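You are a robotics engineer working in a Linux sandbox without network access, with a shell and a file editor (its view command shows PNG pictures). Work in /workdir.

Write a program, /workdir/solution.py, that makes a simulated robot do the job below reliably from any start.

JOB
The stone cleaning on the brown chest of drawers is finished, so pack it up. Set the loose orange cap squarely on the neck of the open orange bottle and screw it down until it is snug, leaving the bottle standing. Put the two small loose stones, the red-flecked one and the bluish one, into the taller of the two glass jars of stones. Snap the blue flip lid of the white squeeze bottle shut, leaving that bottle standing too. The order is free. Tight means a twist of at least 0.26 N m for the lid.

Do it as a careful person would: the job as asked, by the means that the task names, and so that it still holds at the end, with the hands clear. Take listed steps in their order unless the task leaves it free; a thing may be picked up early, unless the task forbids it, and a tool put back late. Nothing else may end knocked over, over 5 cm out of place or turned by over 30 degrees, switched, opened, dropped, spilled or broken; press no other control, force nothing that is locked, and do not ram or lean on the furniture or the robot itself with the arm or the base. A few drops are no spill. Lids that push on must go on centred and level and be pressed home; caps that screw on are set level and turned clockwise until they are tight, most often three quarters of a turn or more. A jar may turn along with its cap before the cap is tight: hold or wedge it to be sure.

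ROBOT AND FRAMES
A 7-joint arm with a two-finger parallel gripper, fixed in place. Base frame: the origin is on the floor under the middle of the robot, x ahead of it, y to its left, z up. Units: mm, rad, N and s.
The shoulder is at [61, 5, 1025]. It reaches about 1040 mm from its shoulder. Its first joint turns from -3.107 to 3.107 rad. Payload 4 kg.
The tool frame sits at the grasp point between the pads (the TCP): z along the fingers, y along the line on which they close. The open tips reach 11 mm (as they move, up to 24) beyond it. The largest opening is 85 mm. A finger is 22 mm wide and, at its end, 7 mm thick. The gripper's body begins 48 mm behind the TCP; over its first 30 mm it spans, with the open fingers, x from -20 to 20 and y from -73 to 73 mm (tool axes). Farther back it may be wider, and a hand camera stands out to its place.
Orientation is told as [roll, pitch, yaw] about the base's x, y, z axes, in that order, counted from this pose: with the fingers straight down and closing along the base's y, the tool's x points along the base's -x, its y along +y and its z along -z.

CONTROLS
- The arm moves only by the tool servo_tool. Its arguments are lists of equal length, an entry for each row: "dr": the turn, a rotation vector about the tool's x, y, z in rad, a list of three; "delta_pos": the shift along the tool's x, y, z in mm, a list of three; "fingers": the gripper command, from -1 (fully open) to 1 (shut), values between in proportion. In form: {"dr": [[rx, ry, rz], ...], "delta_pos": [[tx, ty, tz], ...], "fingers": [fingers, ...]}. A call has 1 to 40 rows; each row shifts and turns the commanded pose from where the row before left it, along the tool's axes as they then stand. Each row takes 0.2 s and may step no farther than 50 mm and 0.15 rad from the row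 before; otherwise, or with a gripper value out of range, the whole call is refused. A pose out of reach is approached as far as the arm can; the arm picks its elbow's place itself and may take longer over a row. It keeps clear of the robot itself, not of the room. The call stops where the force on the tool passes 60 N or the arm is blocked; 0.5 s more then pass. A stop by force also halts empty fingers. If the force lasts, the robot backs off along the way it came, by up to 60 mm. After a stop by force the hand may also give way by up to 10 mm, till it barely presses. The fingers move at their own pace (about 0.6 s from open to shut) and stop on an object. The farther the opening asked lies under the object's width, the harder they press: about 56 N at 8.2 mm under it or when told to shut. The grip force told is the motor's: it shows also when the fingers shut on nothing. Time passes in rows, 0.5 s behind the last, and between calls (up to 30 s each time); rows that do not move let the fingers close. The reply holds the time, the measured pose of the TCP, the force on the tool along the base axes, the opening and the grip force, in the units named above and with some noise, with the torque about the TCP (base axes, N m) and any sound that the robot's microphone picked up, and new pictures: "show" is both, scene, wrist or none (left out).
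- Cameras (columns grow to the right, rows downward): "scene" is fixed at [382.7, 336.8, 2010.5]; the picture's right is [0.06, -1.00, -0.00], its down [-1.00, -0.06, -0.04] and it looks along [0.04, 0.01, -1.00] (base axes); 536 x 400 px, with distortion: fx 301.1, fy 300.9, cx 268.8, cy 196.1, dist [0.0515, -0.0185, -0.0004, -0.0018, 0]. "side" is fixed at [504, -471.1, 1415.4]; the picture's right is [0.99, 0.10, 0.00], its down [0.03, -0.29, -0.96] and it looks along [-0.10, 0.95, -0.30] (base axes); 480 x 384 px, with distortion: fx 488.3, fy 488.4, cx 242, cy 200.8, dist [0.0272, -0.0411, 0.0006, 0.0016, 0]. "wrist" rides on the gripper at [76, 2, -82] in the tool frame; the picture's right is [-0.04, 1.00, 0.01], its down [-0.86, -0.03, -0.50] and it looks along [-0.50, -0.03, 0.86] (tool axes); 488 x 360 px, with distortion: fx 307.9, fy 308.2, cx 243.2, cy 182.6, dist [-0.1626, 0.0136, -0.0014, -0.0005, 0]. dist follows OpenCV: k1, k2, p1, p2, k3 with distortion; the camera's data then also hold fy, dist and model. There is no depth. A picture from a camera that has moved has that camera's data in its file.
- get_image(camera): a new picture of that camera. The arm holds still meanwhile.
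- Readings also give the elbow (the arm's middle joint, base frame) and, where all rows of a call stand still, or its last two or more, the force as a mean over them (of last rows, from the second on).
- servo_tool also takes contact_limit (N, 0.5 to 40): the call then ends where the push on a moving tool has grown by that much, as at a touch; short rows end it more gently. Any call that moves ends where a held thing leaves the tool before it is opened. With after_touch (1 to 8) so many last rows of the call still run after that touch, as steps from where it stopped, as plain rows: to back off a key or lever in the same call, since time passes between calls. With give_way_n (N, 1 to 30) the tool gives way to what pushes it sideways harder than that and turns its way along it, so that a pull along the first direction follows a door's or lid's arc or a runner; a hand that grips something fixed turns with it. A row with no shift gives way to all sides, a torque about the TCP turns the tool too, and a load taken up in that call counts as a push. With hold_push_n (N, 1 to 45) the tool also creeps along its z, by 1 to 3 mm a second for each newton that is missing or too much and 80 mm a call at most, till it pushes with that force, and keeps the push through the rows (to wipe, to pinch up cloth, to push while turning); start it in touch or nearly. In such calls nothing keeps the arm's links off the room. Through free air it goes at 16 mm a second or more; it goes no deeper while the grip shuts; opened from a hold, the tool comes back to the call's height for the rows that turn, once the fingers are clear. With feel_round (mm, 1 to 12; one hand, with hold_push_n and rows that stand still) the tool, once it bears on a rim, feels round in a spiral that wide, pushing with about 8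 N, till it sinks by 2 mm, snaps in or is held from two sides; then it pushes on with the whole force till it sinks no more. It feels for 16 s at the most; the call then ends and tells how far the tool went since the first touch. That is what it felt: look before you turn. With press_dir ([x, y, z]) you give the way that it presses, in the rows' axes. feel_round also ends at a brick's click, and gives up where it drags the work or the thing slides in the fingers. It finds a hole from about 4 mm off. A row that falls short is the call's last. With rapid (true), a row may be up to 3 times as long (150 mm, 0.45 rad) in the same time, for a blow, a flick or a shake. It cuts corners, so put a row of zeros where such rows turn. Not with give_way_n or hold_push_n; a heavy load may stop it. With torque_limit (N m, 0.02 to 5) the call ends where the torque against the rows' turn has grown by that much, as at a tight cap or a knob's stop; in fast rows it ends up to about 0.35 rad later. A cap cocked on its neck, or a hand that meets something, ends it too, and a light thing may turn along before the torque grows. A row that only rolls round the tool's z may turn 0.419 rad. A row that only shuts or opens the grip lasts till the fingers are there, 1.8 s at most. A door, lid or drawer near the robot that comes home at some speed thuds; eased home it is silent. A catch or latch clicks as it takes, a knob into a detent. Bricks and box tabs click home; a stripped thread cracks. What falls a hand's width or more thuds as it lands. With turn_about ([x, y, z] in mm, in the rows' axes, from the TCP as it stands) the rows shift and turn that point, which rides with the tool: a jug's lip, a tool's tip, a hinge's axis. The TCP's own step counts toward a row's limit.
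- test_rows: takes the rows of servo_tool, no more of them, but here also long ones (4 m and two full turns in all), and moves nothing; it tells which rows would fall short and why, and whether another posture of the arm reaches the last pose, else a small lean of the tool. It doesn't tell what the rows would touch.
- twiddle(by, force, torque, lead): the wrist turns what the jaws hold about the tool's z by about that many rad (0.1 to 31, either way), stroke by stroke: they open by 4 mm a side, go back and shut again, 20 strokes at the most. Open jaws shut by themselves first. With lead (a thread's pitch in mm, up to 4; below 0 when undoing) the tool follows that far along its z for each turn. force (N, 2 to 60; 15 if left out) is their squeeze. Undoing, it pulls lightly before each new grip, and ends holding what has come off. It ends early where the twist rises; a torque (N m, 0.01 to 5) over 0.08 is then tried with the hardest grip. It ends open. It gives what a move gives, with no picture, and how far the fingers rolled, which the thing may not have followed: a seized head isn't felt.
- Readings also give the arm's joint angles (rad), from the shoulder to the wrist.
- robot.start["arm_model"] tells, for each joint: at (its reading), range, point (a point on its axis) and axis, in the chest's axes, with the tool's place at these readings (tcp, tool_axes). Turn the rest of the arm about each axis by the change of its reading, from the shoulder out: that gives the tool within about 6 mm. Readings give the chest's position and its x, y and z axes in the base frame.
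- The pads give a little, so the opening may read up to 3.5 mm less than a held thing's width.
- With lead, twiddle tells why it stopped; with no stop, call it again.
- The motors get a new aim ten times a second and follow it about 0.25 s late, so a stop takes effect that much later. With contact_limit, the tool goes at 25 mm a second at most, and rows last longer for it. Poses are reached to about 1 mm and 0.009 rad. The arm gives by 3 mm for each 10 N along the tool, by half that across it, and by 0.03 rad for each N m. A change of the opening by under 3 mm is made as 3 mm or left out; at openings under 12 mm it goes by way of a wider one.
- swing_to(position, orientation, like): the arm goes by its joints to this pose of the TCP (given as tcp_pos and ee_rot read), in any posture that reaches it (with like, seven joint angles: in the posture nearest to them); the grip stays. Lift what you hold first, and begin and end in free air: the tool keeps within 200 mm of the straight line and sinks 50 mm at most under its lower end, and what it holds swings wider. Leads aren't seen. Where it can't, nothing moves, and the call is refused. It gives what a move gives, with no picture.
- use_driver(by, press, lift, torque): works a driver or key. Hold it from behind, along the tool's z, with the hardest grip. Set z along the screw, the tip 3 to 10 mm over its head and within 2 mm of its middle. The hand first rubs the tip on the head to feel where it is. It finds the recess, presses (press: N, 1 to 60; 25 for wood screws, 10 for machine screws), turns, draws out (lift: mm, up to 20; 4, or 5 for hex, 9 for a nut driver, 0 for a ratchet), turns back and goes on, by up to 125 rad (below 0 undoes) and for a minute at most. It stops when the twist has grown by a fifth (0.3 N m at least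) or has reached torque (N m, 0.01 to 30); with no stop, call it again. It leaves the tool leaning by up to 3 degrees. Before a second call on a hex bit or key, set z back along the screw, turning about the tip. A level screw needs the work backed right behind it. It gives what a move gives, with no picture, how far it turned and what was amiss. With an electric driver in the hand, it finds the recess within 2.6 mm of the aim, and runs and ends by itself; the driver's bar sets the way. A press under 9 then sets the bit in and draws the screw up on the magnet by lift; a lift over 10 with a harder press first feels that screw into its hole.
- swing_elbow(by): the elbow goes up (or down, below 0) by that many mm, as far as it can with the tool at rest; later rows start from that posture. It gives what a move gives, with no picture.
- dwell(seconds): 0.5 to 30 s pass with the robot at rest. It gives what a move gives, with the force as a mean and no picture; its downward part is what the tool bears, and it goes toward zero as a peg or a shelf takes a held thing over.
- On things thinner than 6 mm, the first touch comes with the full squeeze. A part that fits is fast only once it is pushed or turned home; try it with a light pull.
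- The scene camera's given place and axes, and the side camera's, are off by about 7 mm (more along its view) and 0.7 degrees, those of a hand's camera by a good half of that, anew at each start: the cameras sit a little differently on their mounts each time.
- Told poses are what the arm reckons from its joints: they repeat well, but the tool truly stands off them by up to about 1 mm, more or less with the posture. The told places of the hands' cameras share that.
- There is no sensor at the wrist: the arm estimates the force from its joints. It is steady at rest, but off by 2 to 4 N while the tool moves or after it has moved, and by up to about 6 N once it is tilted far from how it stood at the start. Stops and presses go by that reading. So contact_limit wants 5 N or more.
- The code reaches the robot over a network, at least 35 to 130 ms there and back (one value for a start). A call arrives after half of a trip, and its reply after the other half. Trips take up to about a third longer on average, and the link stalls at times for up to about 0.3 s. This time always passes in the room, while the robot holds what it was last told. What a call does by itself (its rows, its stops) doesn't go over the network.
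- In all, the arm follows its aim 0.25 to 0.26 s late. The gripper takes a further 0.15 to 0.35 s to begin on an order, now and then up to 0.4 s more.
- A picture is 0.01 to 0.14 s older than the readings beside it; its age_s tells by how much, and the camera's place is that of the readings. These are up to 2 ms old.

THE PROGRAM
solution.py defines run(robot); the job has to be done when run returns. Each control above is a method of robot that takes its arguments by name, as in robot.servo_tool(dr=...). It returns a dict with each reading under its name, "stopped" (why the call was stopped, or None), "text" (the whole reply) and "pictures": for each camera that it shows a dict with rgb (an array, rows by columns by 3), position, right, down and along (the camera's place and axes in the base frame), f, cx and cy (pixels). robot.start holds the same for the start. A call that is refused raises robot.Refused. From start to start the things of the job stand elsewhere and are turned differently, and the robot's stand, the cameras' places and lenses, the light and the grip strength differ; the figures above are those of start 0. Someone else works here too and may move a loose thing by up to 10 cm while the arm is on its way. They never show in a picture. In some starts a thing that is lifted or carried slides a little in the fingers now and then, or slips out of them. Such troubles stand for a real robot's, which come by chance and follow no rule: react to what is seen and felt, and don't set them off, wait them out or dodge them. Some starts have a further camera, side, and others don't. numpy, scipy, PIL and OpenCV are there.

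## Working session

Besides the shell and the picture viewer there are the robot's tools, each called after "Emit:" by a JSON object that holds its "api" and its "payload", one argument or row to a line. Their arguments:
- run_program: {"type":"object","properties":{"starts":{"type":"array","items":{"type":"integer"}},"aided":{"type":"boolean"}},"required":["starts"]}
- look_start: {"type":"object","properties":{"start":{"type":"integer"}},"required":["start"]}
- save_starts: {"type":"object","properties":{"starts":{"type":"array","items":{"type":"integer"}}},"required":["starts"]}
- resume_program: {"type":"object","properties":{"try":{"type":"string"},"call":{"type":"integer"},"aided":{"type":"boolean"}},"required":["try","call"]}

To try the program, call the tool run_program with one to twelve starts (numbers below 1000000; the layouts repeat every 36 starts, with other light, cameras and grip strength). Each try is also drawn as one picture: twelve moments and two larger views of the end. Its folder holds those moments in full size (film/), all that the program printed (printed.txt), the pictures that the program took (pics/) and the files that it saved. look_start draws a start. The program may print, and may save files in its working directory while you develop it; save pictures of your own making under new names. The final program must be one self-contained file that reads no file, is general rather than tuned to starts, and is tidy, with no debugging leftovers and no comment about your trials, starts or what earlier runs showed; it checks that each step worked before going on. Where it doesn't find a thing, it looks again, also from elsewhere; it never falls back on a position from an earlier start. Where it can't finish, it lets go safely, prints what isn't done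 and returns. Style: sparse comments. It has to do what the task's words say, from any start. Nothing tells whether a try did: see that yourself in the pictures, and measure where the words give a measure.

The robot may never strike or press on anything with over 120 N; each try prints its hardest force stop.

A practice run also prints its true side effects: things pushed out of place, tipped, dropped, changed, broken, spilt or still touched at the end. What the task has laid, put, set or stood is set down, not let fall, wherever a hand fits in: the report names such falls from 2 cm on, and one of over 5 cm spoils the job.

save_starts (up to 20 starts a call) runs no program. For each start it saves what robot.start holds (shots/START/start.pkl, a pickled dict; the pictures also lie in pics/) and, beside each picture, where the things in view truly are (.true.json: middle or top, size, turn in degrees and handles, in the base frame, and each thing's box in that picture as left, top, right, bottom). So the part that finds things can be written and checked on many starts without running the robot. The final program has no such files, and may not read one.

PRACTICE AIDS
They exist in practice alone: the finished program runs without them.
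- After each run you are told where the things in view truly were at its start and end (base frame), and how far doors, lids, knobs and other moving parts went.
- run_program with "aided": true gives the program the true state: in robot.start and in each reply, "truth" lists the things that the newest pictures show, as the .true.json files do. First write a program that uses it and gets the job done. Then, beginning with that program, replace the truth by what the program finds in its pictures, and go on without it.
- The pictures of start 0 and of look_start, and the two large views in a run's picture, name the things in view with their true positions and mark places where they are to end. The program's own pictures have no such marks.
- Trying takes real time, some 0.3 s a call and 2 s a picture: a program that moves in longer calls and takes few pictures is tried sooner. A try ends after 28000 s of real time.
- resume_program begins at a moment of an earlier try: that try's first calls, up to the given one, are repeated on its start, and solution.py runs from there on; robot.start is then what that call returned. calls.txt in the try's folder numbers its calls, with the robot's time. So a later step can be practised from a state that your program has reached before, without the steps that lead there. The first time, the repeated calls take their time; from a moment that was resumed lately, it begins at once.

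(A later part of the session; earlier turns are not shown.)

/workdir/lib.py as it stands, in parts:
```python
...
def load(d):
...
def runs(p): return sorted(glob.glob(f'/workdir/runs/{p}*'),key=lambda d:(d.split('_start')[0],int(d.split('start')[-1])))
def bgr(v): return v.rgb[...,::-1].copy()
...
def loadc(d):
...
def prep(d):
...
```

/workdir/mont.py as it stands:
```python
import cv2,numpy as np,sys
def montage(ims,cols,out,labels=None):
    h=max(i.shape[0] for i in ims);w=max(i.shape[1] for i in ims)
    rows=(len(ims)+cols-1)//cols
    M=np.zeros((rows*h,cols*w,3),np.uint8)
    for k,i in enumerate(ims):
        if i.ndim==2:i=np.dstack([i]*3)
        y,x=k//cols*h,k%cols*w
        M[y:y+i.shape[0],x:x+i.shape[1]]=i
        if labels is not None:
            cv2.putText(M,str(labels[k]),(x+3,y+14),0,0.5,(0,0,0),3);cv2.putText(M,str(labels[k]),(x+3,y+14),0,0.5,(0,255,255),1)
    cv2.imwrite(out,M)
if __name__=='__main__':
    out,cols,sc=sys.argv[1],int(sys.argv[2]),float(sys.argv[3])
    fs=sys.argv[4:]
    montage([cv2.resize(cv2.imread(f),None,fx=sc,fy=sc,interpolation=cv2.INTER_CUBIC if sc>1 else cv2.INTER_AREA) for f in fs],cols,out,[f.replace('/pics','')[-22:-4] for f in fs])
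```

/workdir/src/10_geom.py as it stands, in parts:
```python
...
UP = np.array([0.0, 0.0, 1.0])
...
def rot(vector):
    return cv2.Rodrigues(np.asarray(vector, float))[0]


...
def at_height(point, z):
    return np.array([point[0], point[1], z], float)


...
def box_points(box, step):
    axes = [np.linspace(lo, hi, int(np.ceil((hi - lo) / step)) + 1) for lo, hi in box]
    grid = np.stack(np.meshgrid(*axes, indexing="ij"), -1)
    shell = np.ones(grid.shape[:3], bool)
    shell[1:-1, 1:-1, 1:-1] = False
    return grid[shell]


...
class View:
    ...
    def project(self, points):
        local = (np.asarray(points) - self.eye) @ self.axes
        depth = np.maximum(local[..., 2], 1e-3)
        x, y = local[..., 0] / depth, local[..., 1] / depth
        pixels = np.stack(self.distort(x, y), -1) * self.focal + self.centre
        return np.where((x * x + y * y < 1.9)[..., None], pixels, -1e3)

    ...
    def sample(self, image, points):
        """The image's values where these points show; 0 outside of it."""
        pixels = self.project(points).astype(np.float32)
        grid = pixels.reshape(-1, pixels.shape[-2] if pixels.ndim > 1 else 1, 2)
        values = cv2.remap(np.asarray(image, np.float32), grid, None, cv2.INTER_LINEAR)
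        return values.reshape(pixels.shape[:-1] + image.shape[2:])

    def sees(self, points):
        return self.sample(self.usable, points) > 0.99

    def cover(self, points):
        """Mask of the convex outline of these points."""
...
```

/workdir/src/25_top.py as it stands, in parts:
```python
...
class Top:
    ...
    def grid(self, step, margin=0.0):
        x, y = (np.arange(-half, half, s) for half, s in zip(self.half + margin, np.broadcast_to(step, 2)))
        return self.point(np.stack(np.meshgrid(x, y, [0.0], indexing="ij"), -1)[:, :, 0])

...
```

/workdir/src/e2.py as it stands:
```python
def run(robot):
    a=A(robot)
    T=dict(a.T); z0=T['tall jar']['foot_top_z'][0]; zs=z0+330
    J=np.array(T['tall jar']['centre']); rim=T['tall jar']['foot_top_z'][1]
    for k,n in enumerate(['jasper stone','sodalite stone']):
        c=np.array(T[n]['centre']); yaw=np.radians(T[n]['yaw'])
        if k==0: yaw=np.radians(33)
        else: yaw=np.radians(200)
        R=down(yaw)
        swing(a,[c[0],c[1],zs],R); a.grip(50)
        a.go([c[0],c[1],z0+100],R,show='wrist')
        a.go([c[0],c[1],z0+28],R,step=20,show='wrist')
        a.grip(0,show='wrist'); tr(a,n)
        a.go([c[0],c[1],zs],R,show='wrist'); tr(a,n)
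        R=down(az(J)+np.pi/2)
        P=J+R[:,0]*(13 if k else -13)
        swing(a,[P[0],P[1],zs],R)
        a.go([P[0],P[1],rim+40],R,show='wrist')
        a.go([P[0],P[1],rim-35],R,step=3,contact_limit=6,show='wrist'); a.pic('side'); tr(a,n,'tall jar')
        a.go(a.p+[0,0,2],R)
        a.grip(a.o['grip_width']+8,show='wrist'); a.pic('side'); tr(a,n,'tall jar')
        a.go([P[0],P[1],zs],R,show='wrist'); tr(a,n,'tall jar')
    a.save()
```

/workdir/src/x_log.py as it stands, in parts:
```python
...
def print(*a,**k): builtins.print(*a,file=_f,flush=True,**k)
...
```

View /workdir/v/a.png

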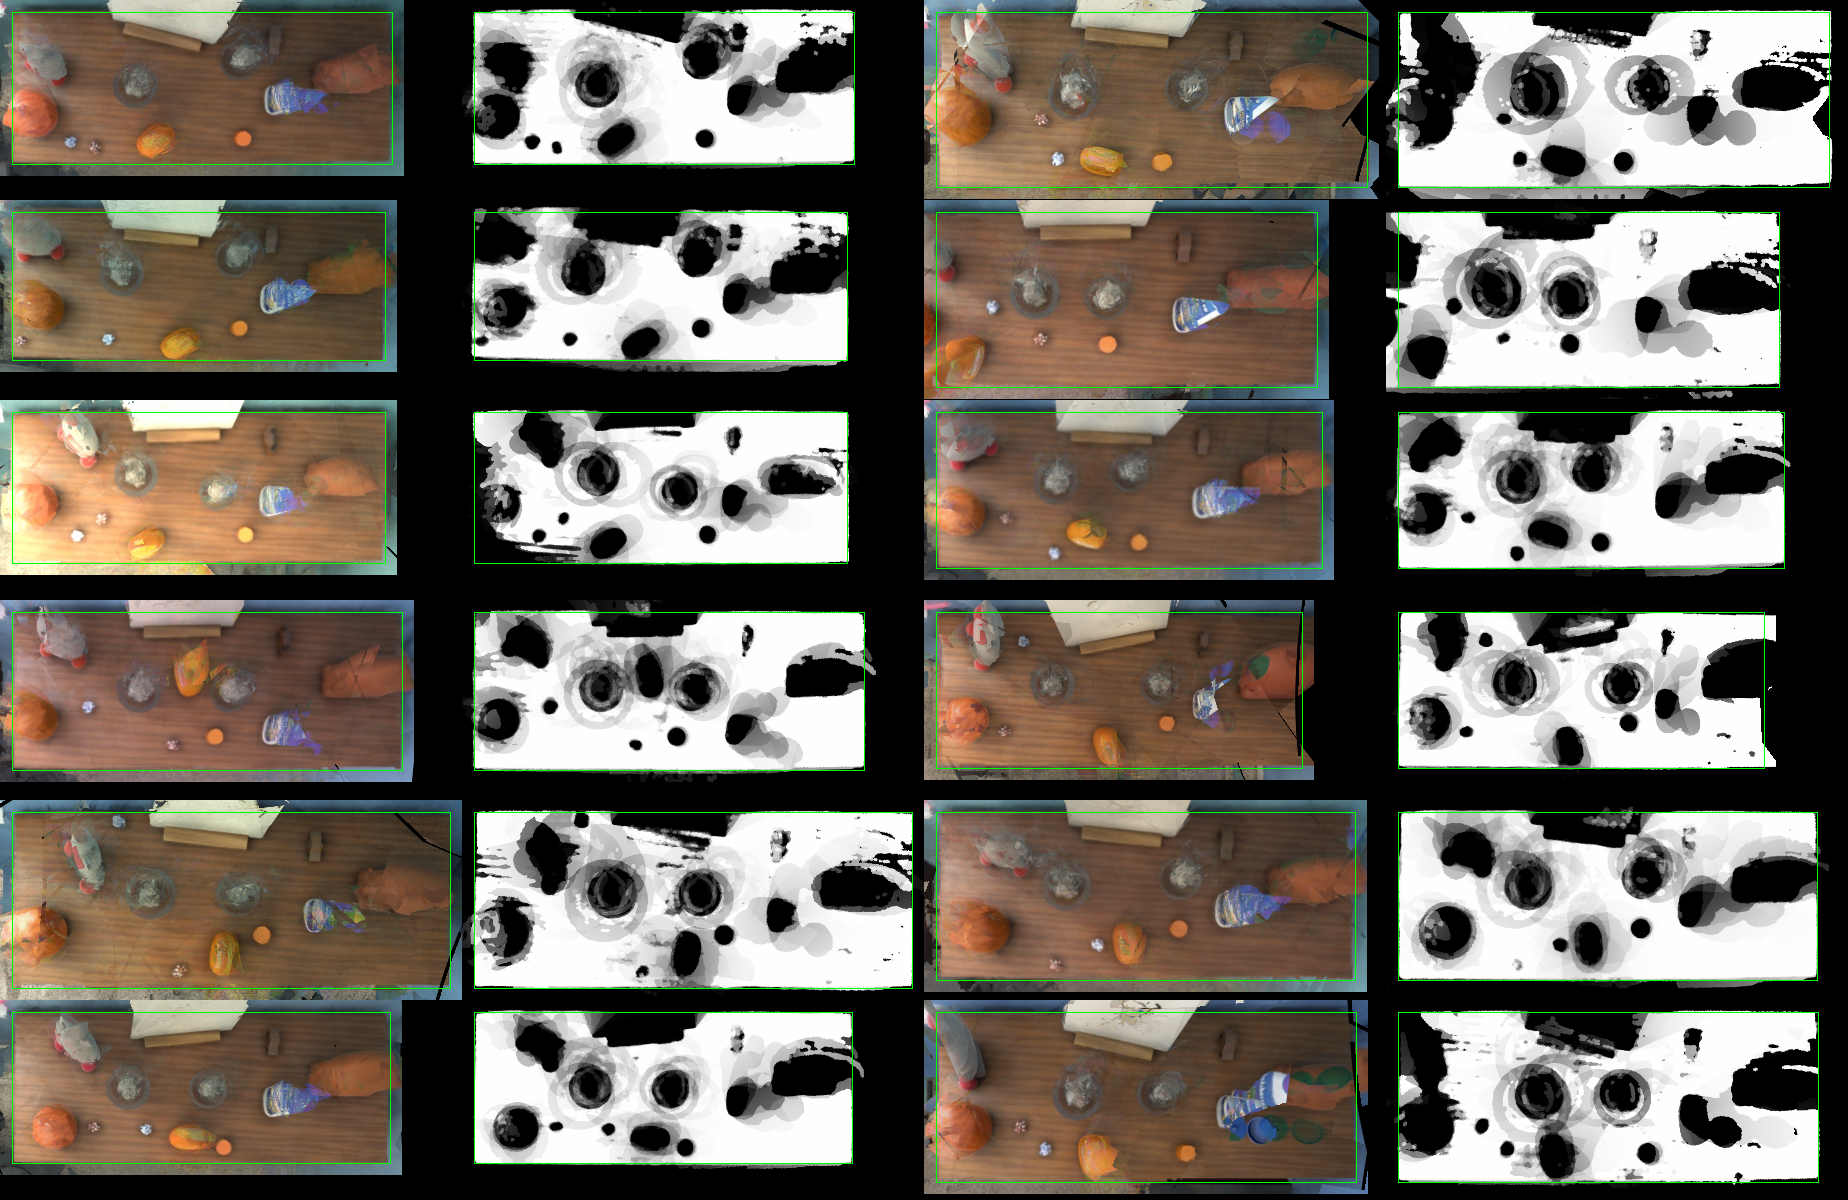

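View /workdir/v/b.png

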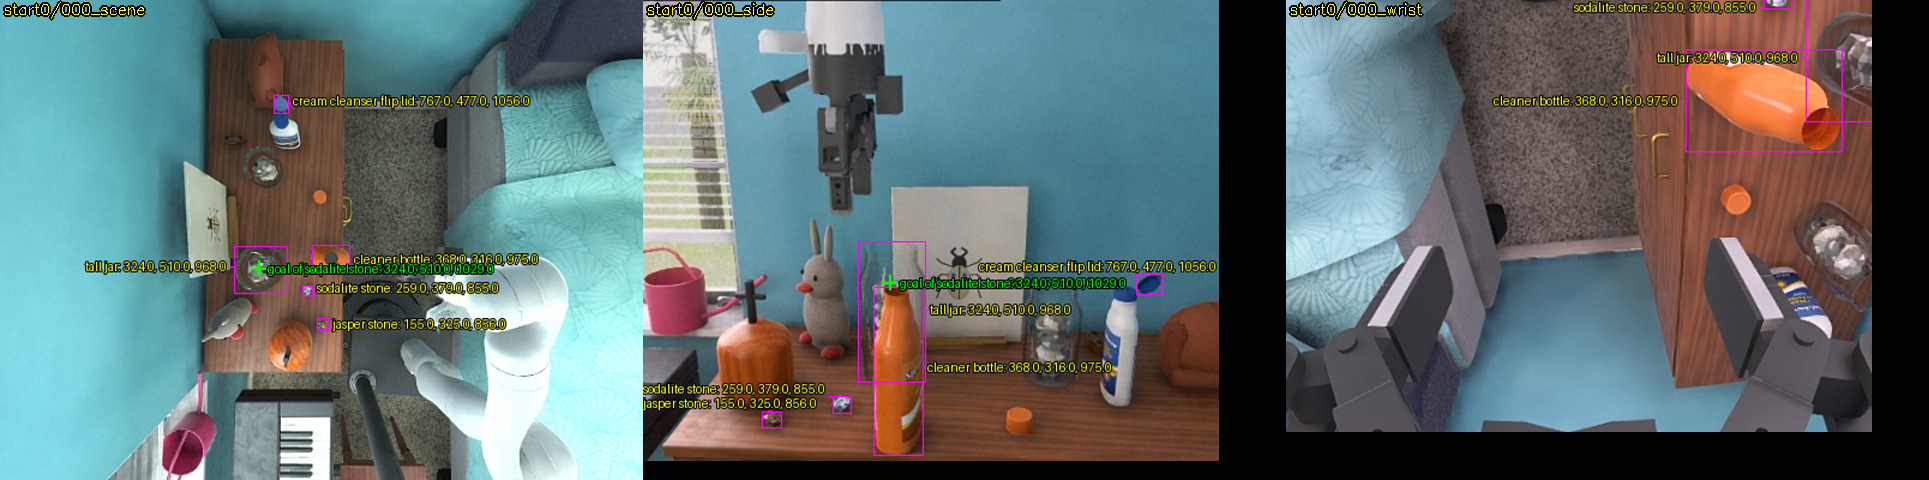

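```bash
cd /workdir && cat > t7.py <<'E'
from lib import *
name=sys.argv[1]; half=int(sys.argv[2]); sc=float(sys.argv[3])
ims=[];lab=[]
for d in runs('010'):
    arm,V,S,T=loadc(d); t=T[name]
    c=np.array(t['pivot']) if 'pivot' in t else at_height(t['centre'],t['foot_top_z'][1])
    for v in [v for v in V if v.tag==name]:
        p=v.project(c); im=cv2.getRectSubPix(bgr(v),(2*half,2*half),tuple(np.round(p)+.5))
        ims.append(cv2.resize(im,None,fx=sc,fy=sc,interpolation=cv2.INTER_CUBIC)); lab.append(d.split('start')[-1]+(' %.0f'%t['now'] if 'now' in t else ''))
montage(ims,8,'v/a.png',lab)
print(T[name])
E
python3 t7.py 'cream cleanser flip lid' 70 1.6; cp v/a.png v/b.png; python3 t7.py 'cleaner bottle' 70 1.6
```

```text
{'name': 'cream cleanser flip lid', 'centre': [402.0, 38.0, 1056.0], 'handles': [[402.0, 22.0, 1071.0]], 'moves': 'turns', 'axis': [1.0, 0.01, 0.0], 'pivot': [402.0, 57.0, 1048.0], 'now': 146.0, 'shut_open': [0.0, 150.0]}
{'name': 'cleaner bottle', 'centre': [289.0, 414.0, 970.0], 'size': [104.0, 64.0, 258.0], 'yaw': -171.0, 'tilt': 0, 'foot_top_z': [841.0, 1100.0]}
```

View /workdir/v/a.png

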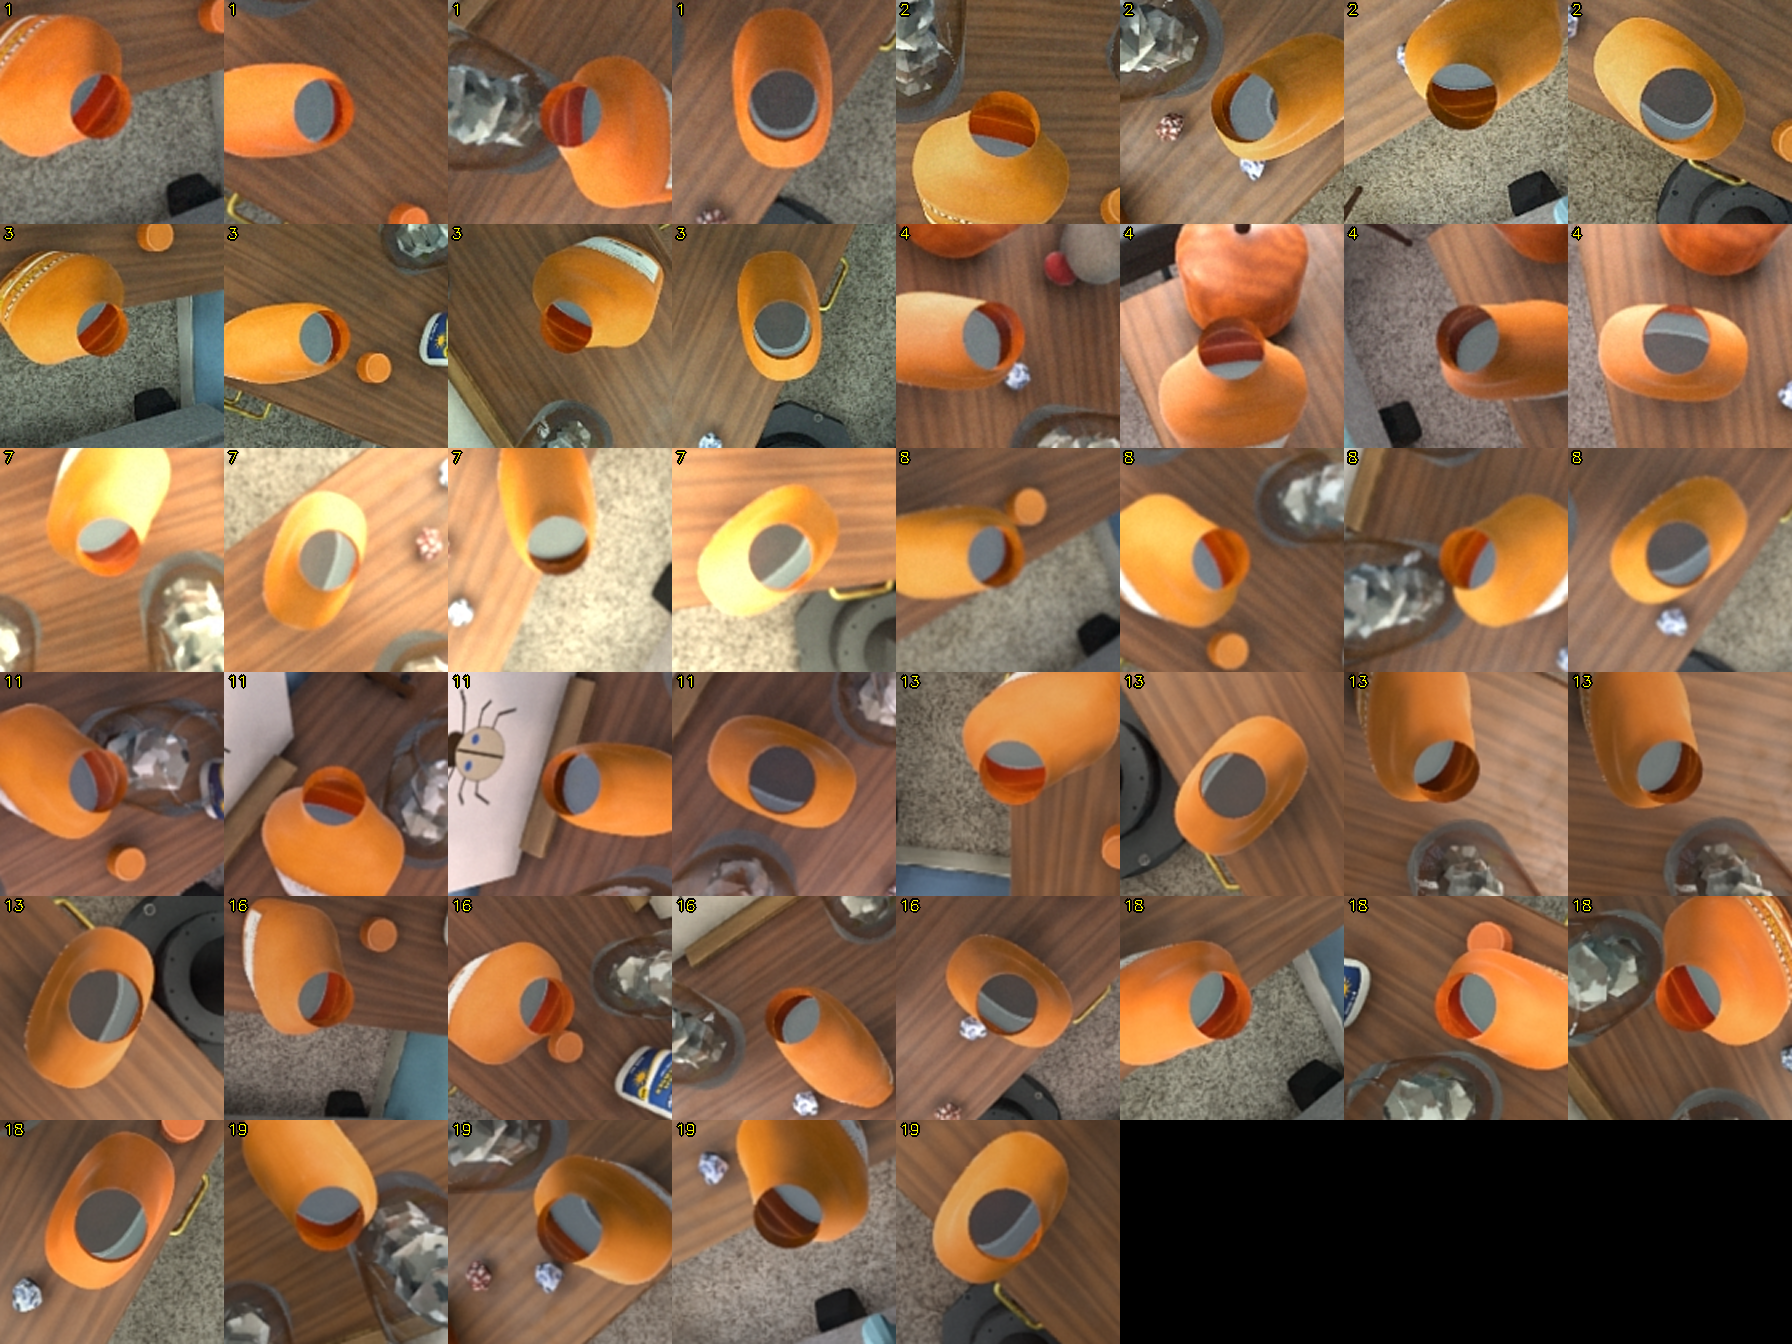

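View /workdir/v/b.png

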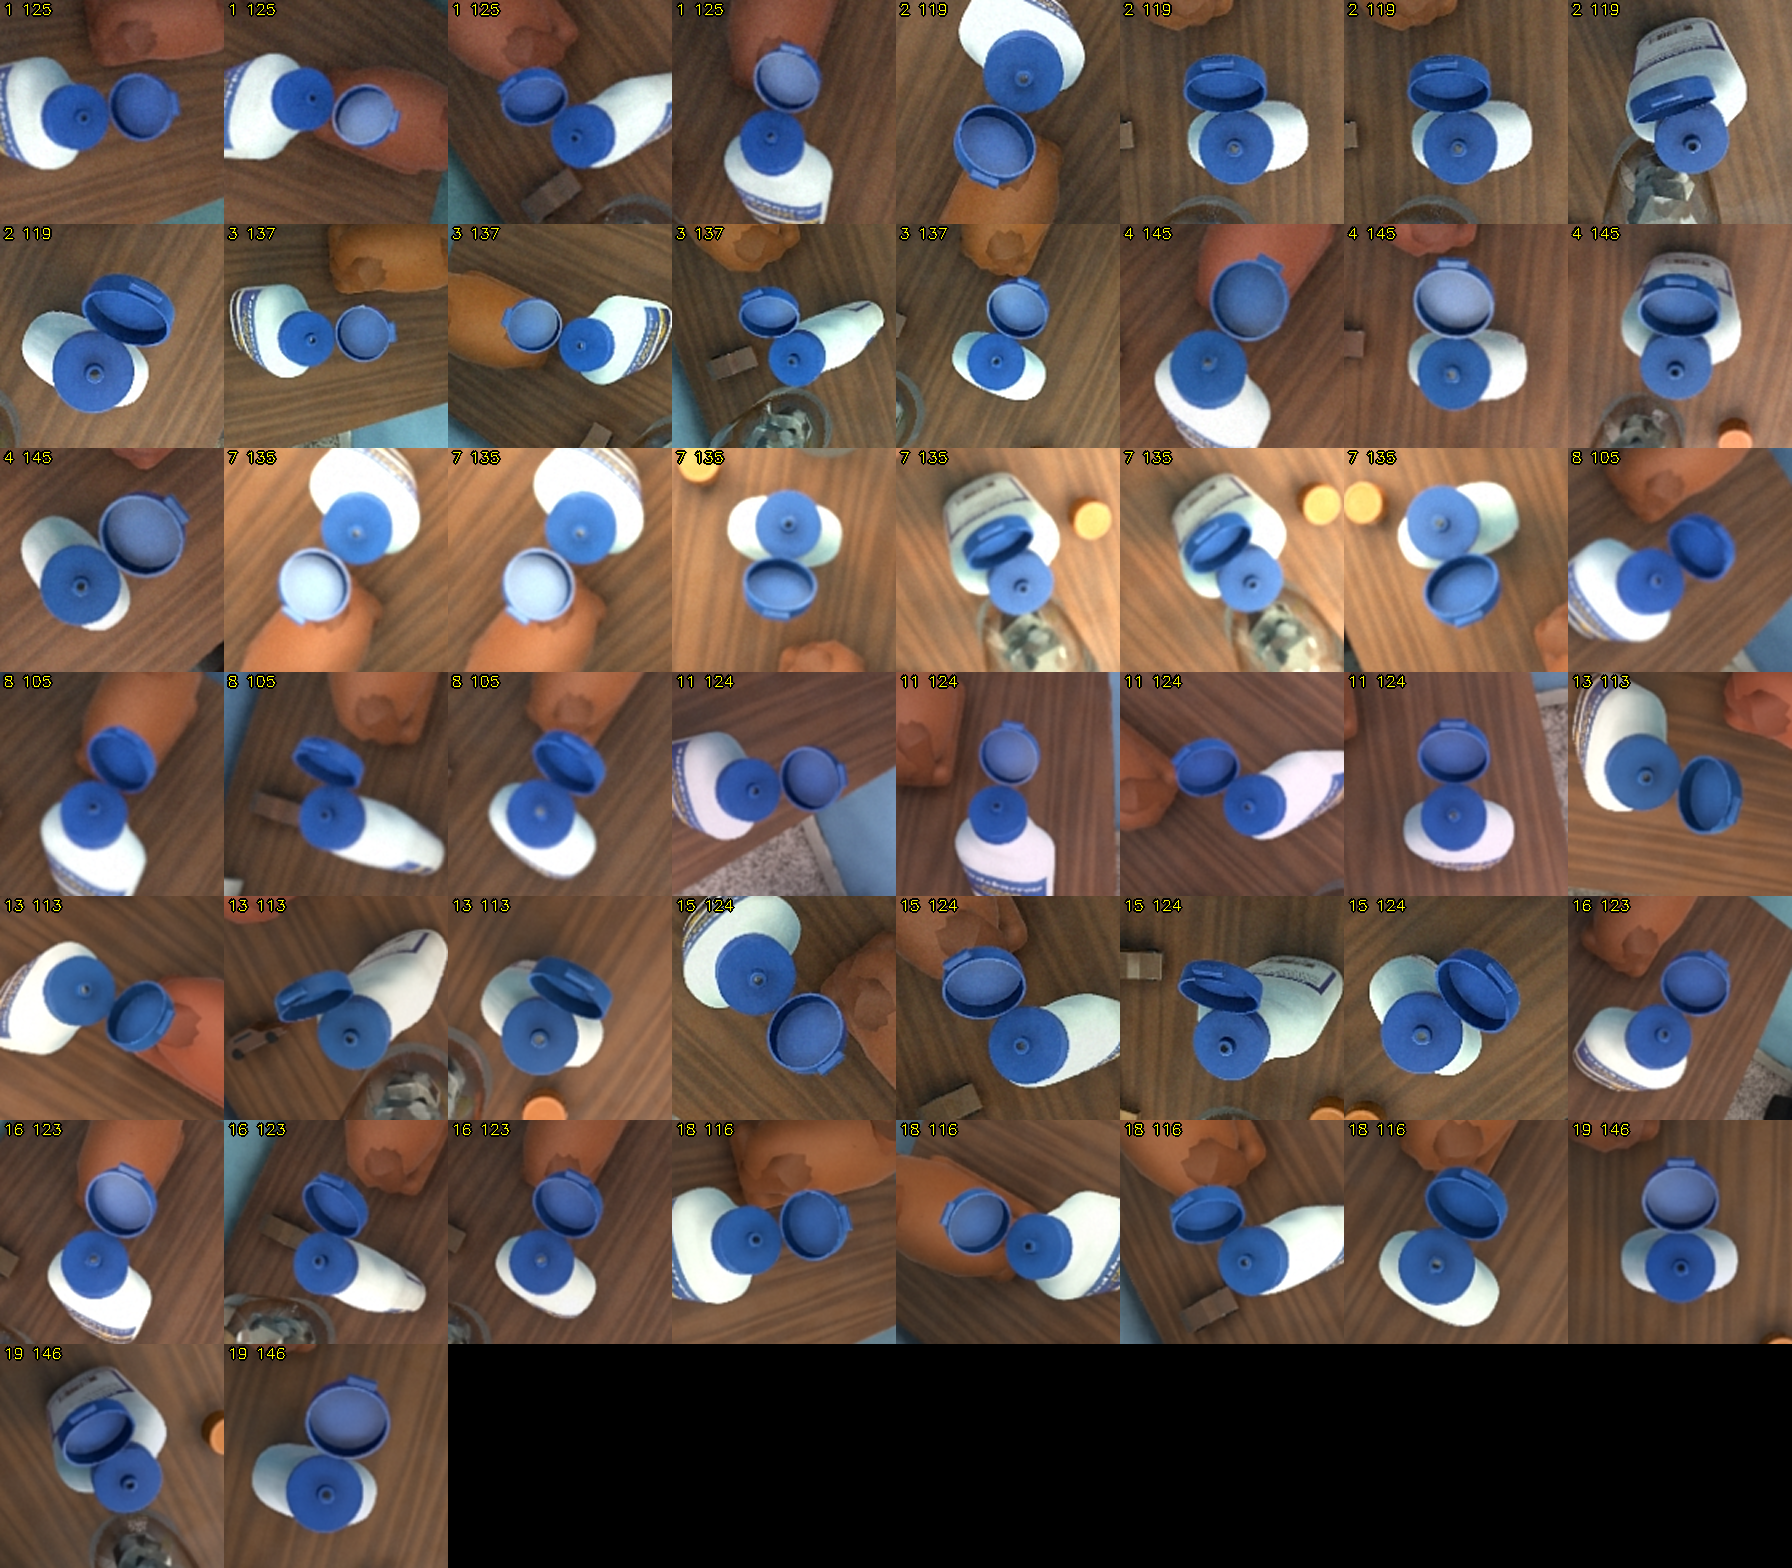

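```bash
cd /workdir && sed -i 's/for v in \[v for v in V if v.tag==name\]:/for v in [v for v in V if v.tag==name][::int(sys.argv[4])]:/' t7.py && python3 t7.py 'tall jar' 110 1.05 2; cp v/a.png v/b.png; cat > t8.py <<'E'
from lib import *
ims=[]
for s in (2,7,19,15):
    arm,V,sv,T,top=prep(f'runs/010_start{s}')
    for v in sv[1::2][-5:]:
        im=bgr(v); c,_=cv2.findContours(v.bare.astype(np.uint8),cv2.RETR_LIST,cv2.CHAIN_APPROX_NONE); cv2.drawContours(im,c,-1,(0,255,0),1)
        ims.append(cv2.resize(im,None,fx=.75,fy=.75,interpolation=cv2.INTER_AREA))
montage(ims,5,'v/a.png')
E
python3 t8.py
```

```text
{'name': 'tall jar', 'centre': [438.0, 454.0, 964.0], 'size': [121.0, 118.0, 245.0], 'yaw': -162.0, 'tilt': 0, 'foot_top_z': [841.0, 1086.0]}
```

View /workdir/v/a.png

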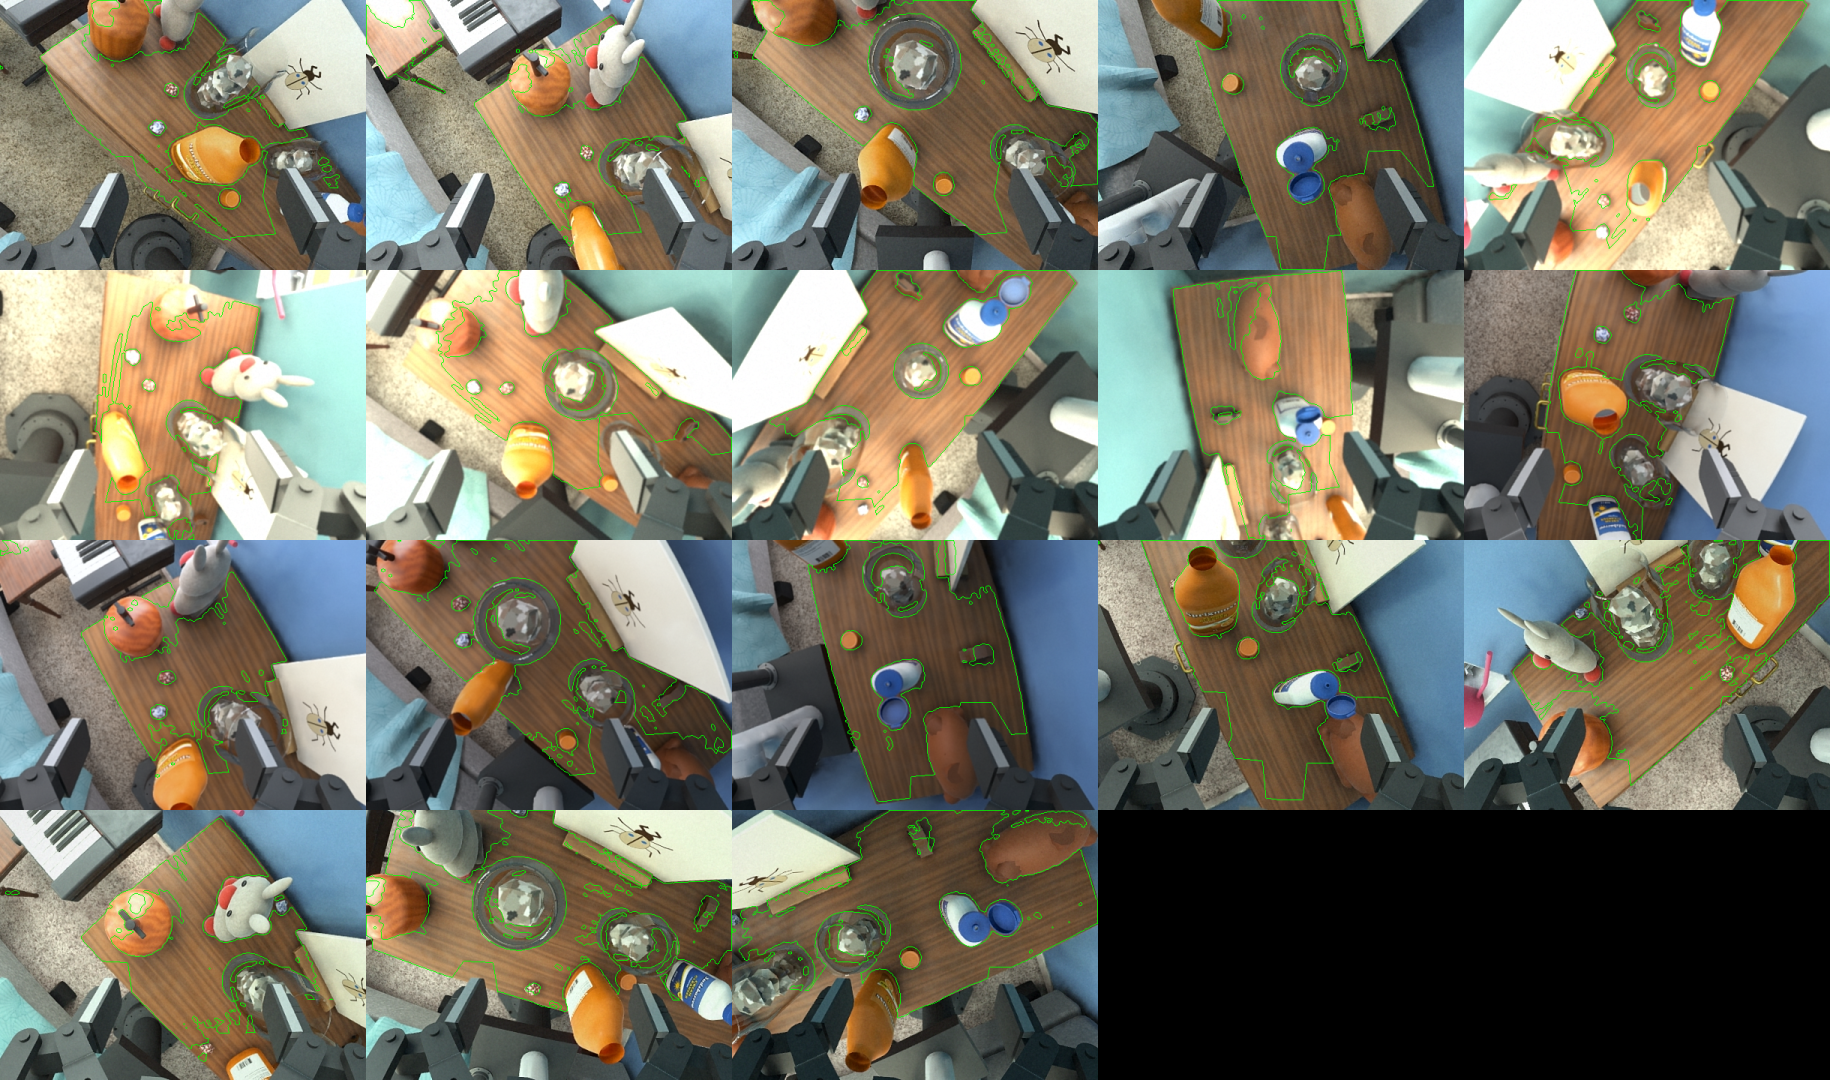

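View /workdir/v/b.png

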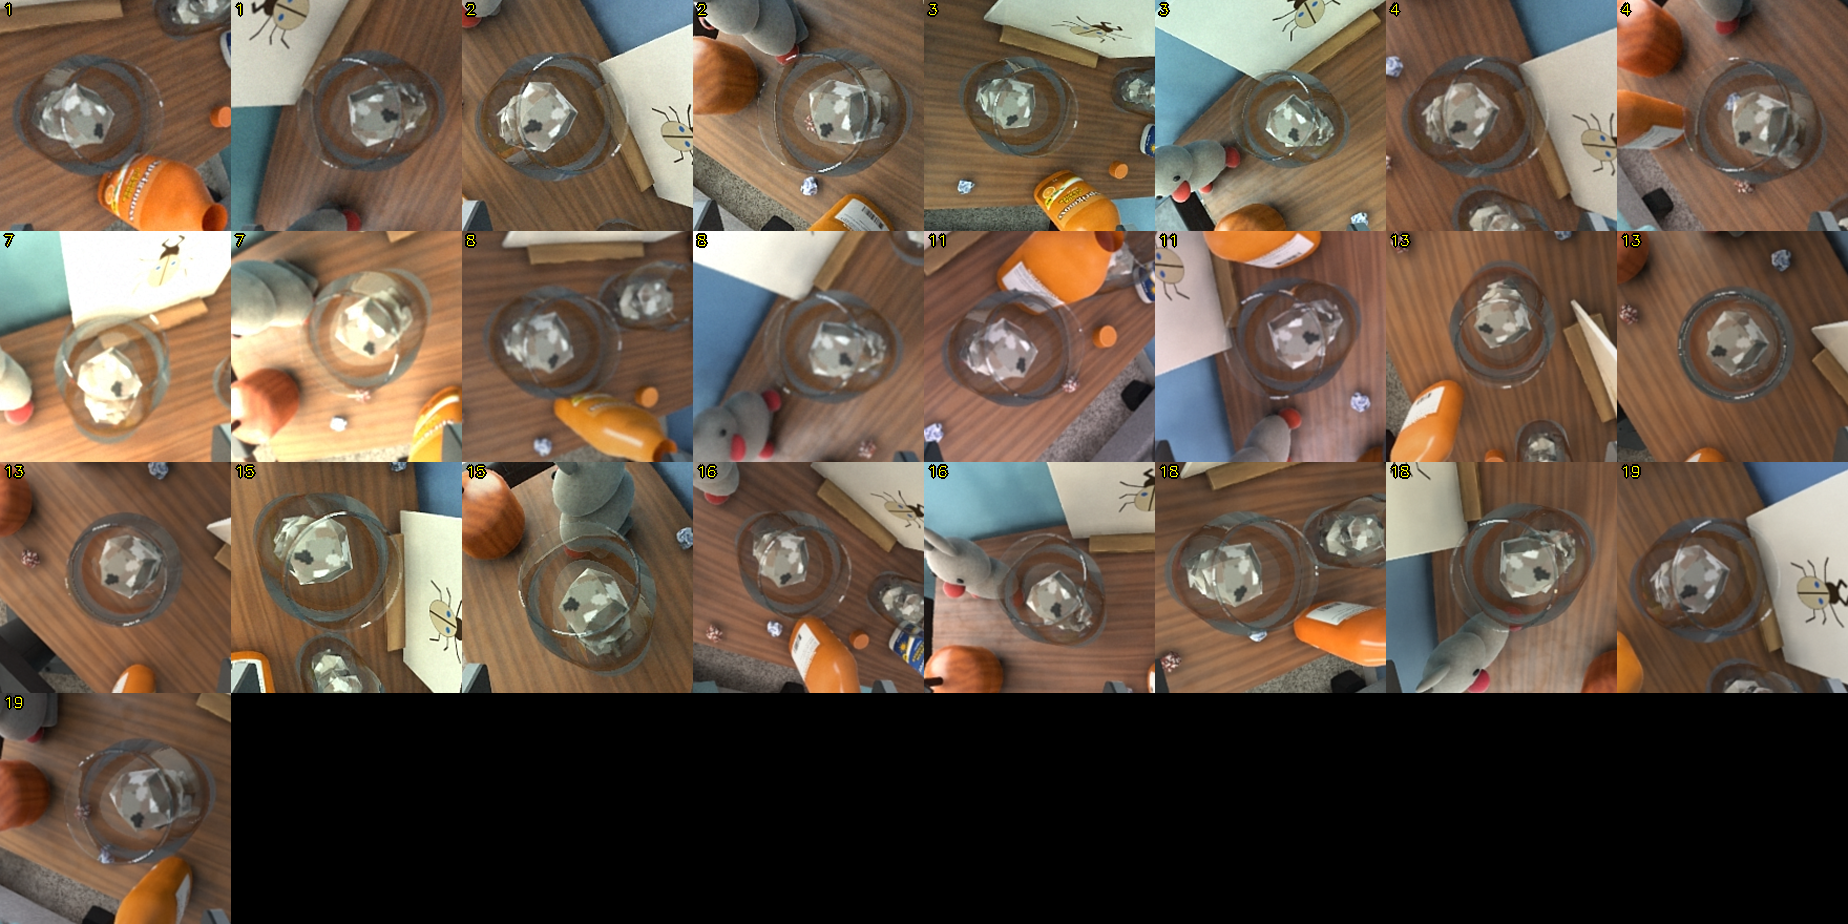

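```bash
cd /workdir && cat >> lib.py <<'E'
def tbox(t,g=0,k=1):
    s=np.array(t['size'])/2*k+g
    return np.array(t['centre'])+box_points([(-a,a) for a in s],30)@rot(UP*np.radians(t['yaw'])).T
E
cat > t9.py <<'E'
from lib import *
ims=[]
cols={'wooden urn':(0,0,255),'baseball glove':(255,0,255),'sock rabbit':(160,160,160),'cleaner bottle':(0,165,255),'lid':(0,255,255),'field stone':(255,255,255),'sodalite stone':(255,128,0),'jasper stone':(128,128,255),'model car':(255,255,0)}
for d in runs('010'):
    arm,V,sv,T,top=prep(d); im=np.zeros((440,440,3),np.uint8)
    def put(t,c):
        for a in t: cv2.circle(im,(int(200+a[0]*250),int(200-a[1]*250)),0,c,-1)
    for k in np.arange(-.8,.9,.2):
        cv2.line(im,(int(200+k*250),0),(int(200+k*250),440),(40,40,40)); cv2.line(im,(0,int(200+k*250)),(440,int(200+k*250)),(40,40,40))
    for v in sv:
        t=cv2.GaussianBlur(v.tint,(0,0),1.0)
        m=v.usable.copy()
        for n,x in T.items():
            if 'size' in x and max(x['size'])<500: m&=~v.cover(tbox(x,8))
            if 'pivot' in x: m&=~v.cover(np.array(x['centre'])+box_points([(-30,30)]*3,30))
        g=top.grid(12.,-15); put(v.sample(t,g)[v.sample(m,g)>.99],(0,200,0))
    for v in sv:
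        t=cv2.GaussianBlur(v.tint,(0,0),1.0)
        for n,c in cols.items():
            if n in T:
                P=np.array(T[n]['centre'])+(np.random.rand(30,3)-.5)*min(T[n]['size'])*.5-UP*(30 if n=='wooden urn' else 0)
                put(v.sample(t,P)[v.sees(P)],c)
    w=np.median([v.wood for v in sv],0); cv2.circle(im,(int(200-w[0]*250),int(200+w[1]*250)),5,(255,255,255),1)
    ims.append(im); print(d[-7:],w*100,T['model car']['size'])
montage(ims,4,'v/a.png',[d[-7:] for d in runs('010')])
E
python3 t9.py
```

```text
Traceback (most recent call last):
  File "/workdir/t9.py", line 24, in <module>
    ims.append(im); print(d[-7:],w*100,T['model car']['size'])
                                       ~^^^^^^^^^^^^^
KeyError: 'model car'
```

View /workdir/v/a.png

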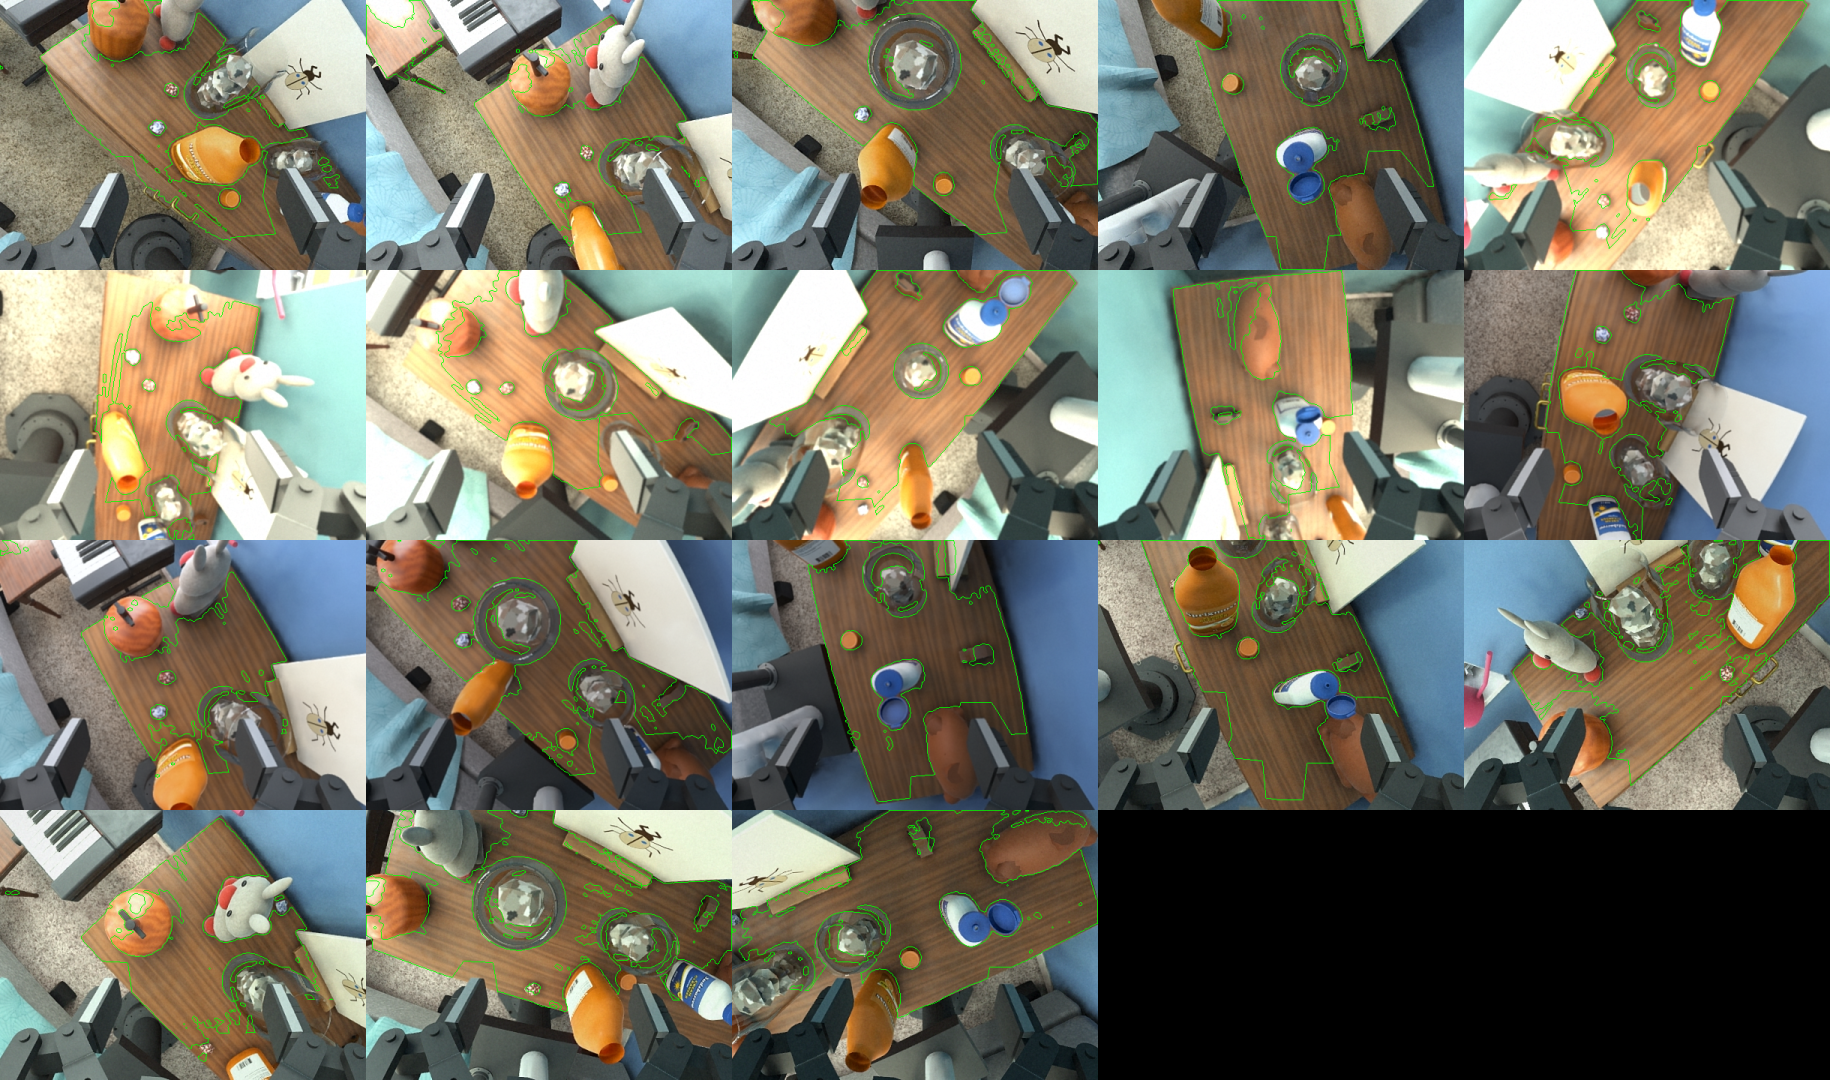

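```bash
cd /workdir && sed -i "s/,T\['model car'\]\['size'\])/,[n for n in T] if d[-2:]=='t1' else '')/" t9.py && python3 t9.py; grep -l "model car" shots/*/pics/*.true.json | wc -l;  python3 - <<'E'
import json,glob
for f in glob.glob('/workdir/shots/1/pics/*true.json'):
    print(f,[ (t['name'],t.get('size')) for t in (lambda j:j if isinstance(j,list) else j.get('things',j))(json.load(open(f))) if 'stone' not in t['name']])
E
```

```text
_start1 [ 29.9 -26.6 458.9] ['cleaner bottle', 'jasper stone', 'tall jar', 'sodalite stone', 'cream cleanser flip lid', 'field stone', 'wooden urn', 'sock rabbit', 'cream cleanser', 'lid', 'short jar', 'mounted sketch', 'baseball glove']
_start2 [ 24.5 -30.3 473.6] 
_start3 [ 23.2 -34.4 459.2] 
_start4 [ 32.1 -25.2 471.7] 
_start7 [ 31.4 -35.5 506.1] 
_start8 [ 29.  -24.7 461.6] 
start11 [ 33.4 -16.1 471.4] 
start13 [ 33.3 -31.  466.7] 
start15 [ 27.6 -36.1 460.9] 
start16 [ 31.6 -22.7 459.8] 
start18 [ 29.3 -27.4 464.3] 
start19 [ 30.4 -30.7 454.9] 
15
/workdir/shots/1/pics/000_wrist.true.json [('cleaner bottle', [94.0, 58.0, 234.0]), ('tall jar', [109.0, 107.0, 222.0]), ('cream cleanser flip lid', None), ('wooden urn', [109.0, 109.0, 175.0]), ('sock rabbit', [113.0, 83.0, 232.0])]
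/workdir/shots/1/pics/000_side.true.json [('cleaner bottle', [94.0, 58.0, 234.0]), ('tall jar', [109.0, 107.0, 222.0]), ('cream cleanser flip lid', None), ('wooden urn', [109.0, 109.0, 175.0]), ('sock rabbit', [113.0, 83.0, 232.0])]
/workdir/shots/1/pics/000_scene.true.json [('cleaner bottle', [94.0, 58.0, 234.0]), ('tall jar', [109.0, 107.0, 222.0]), ('cream cleanser flip lid', None), ('wooden urn', [109.0, 109.0, 175.0]), ('sock rabbit', [113.0, 83.0, 232.0])]
```

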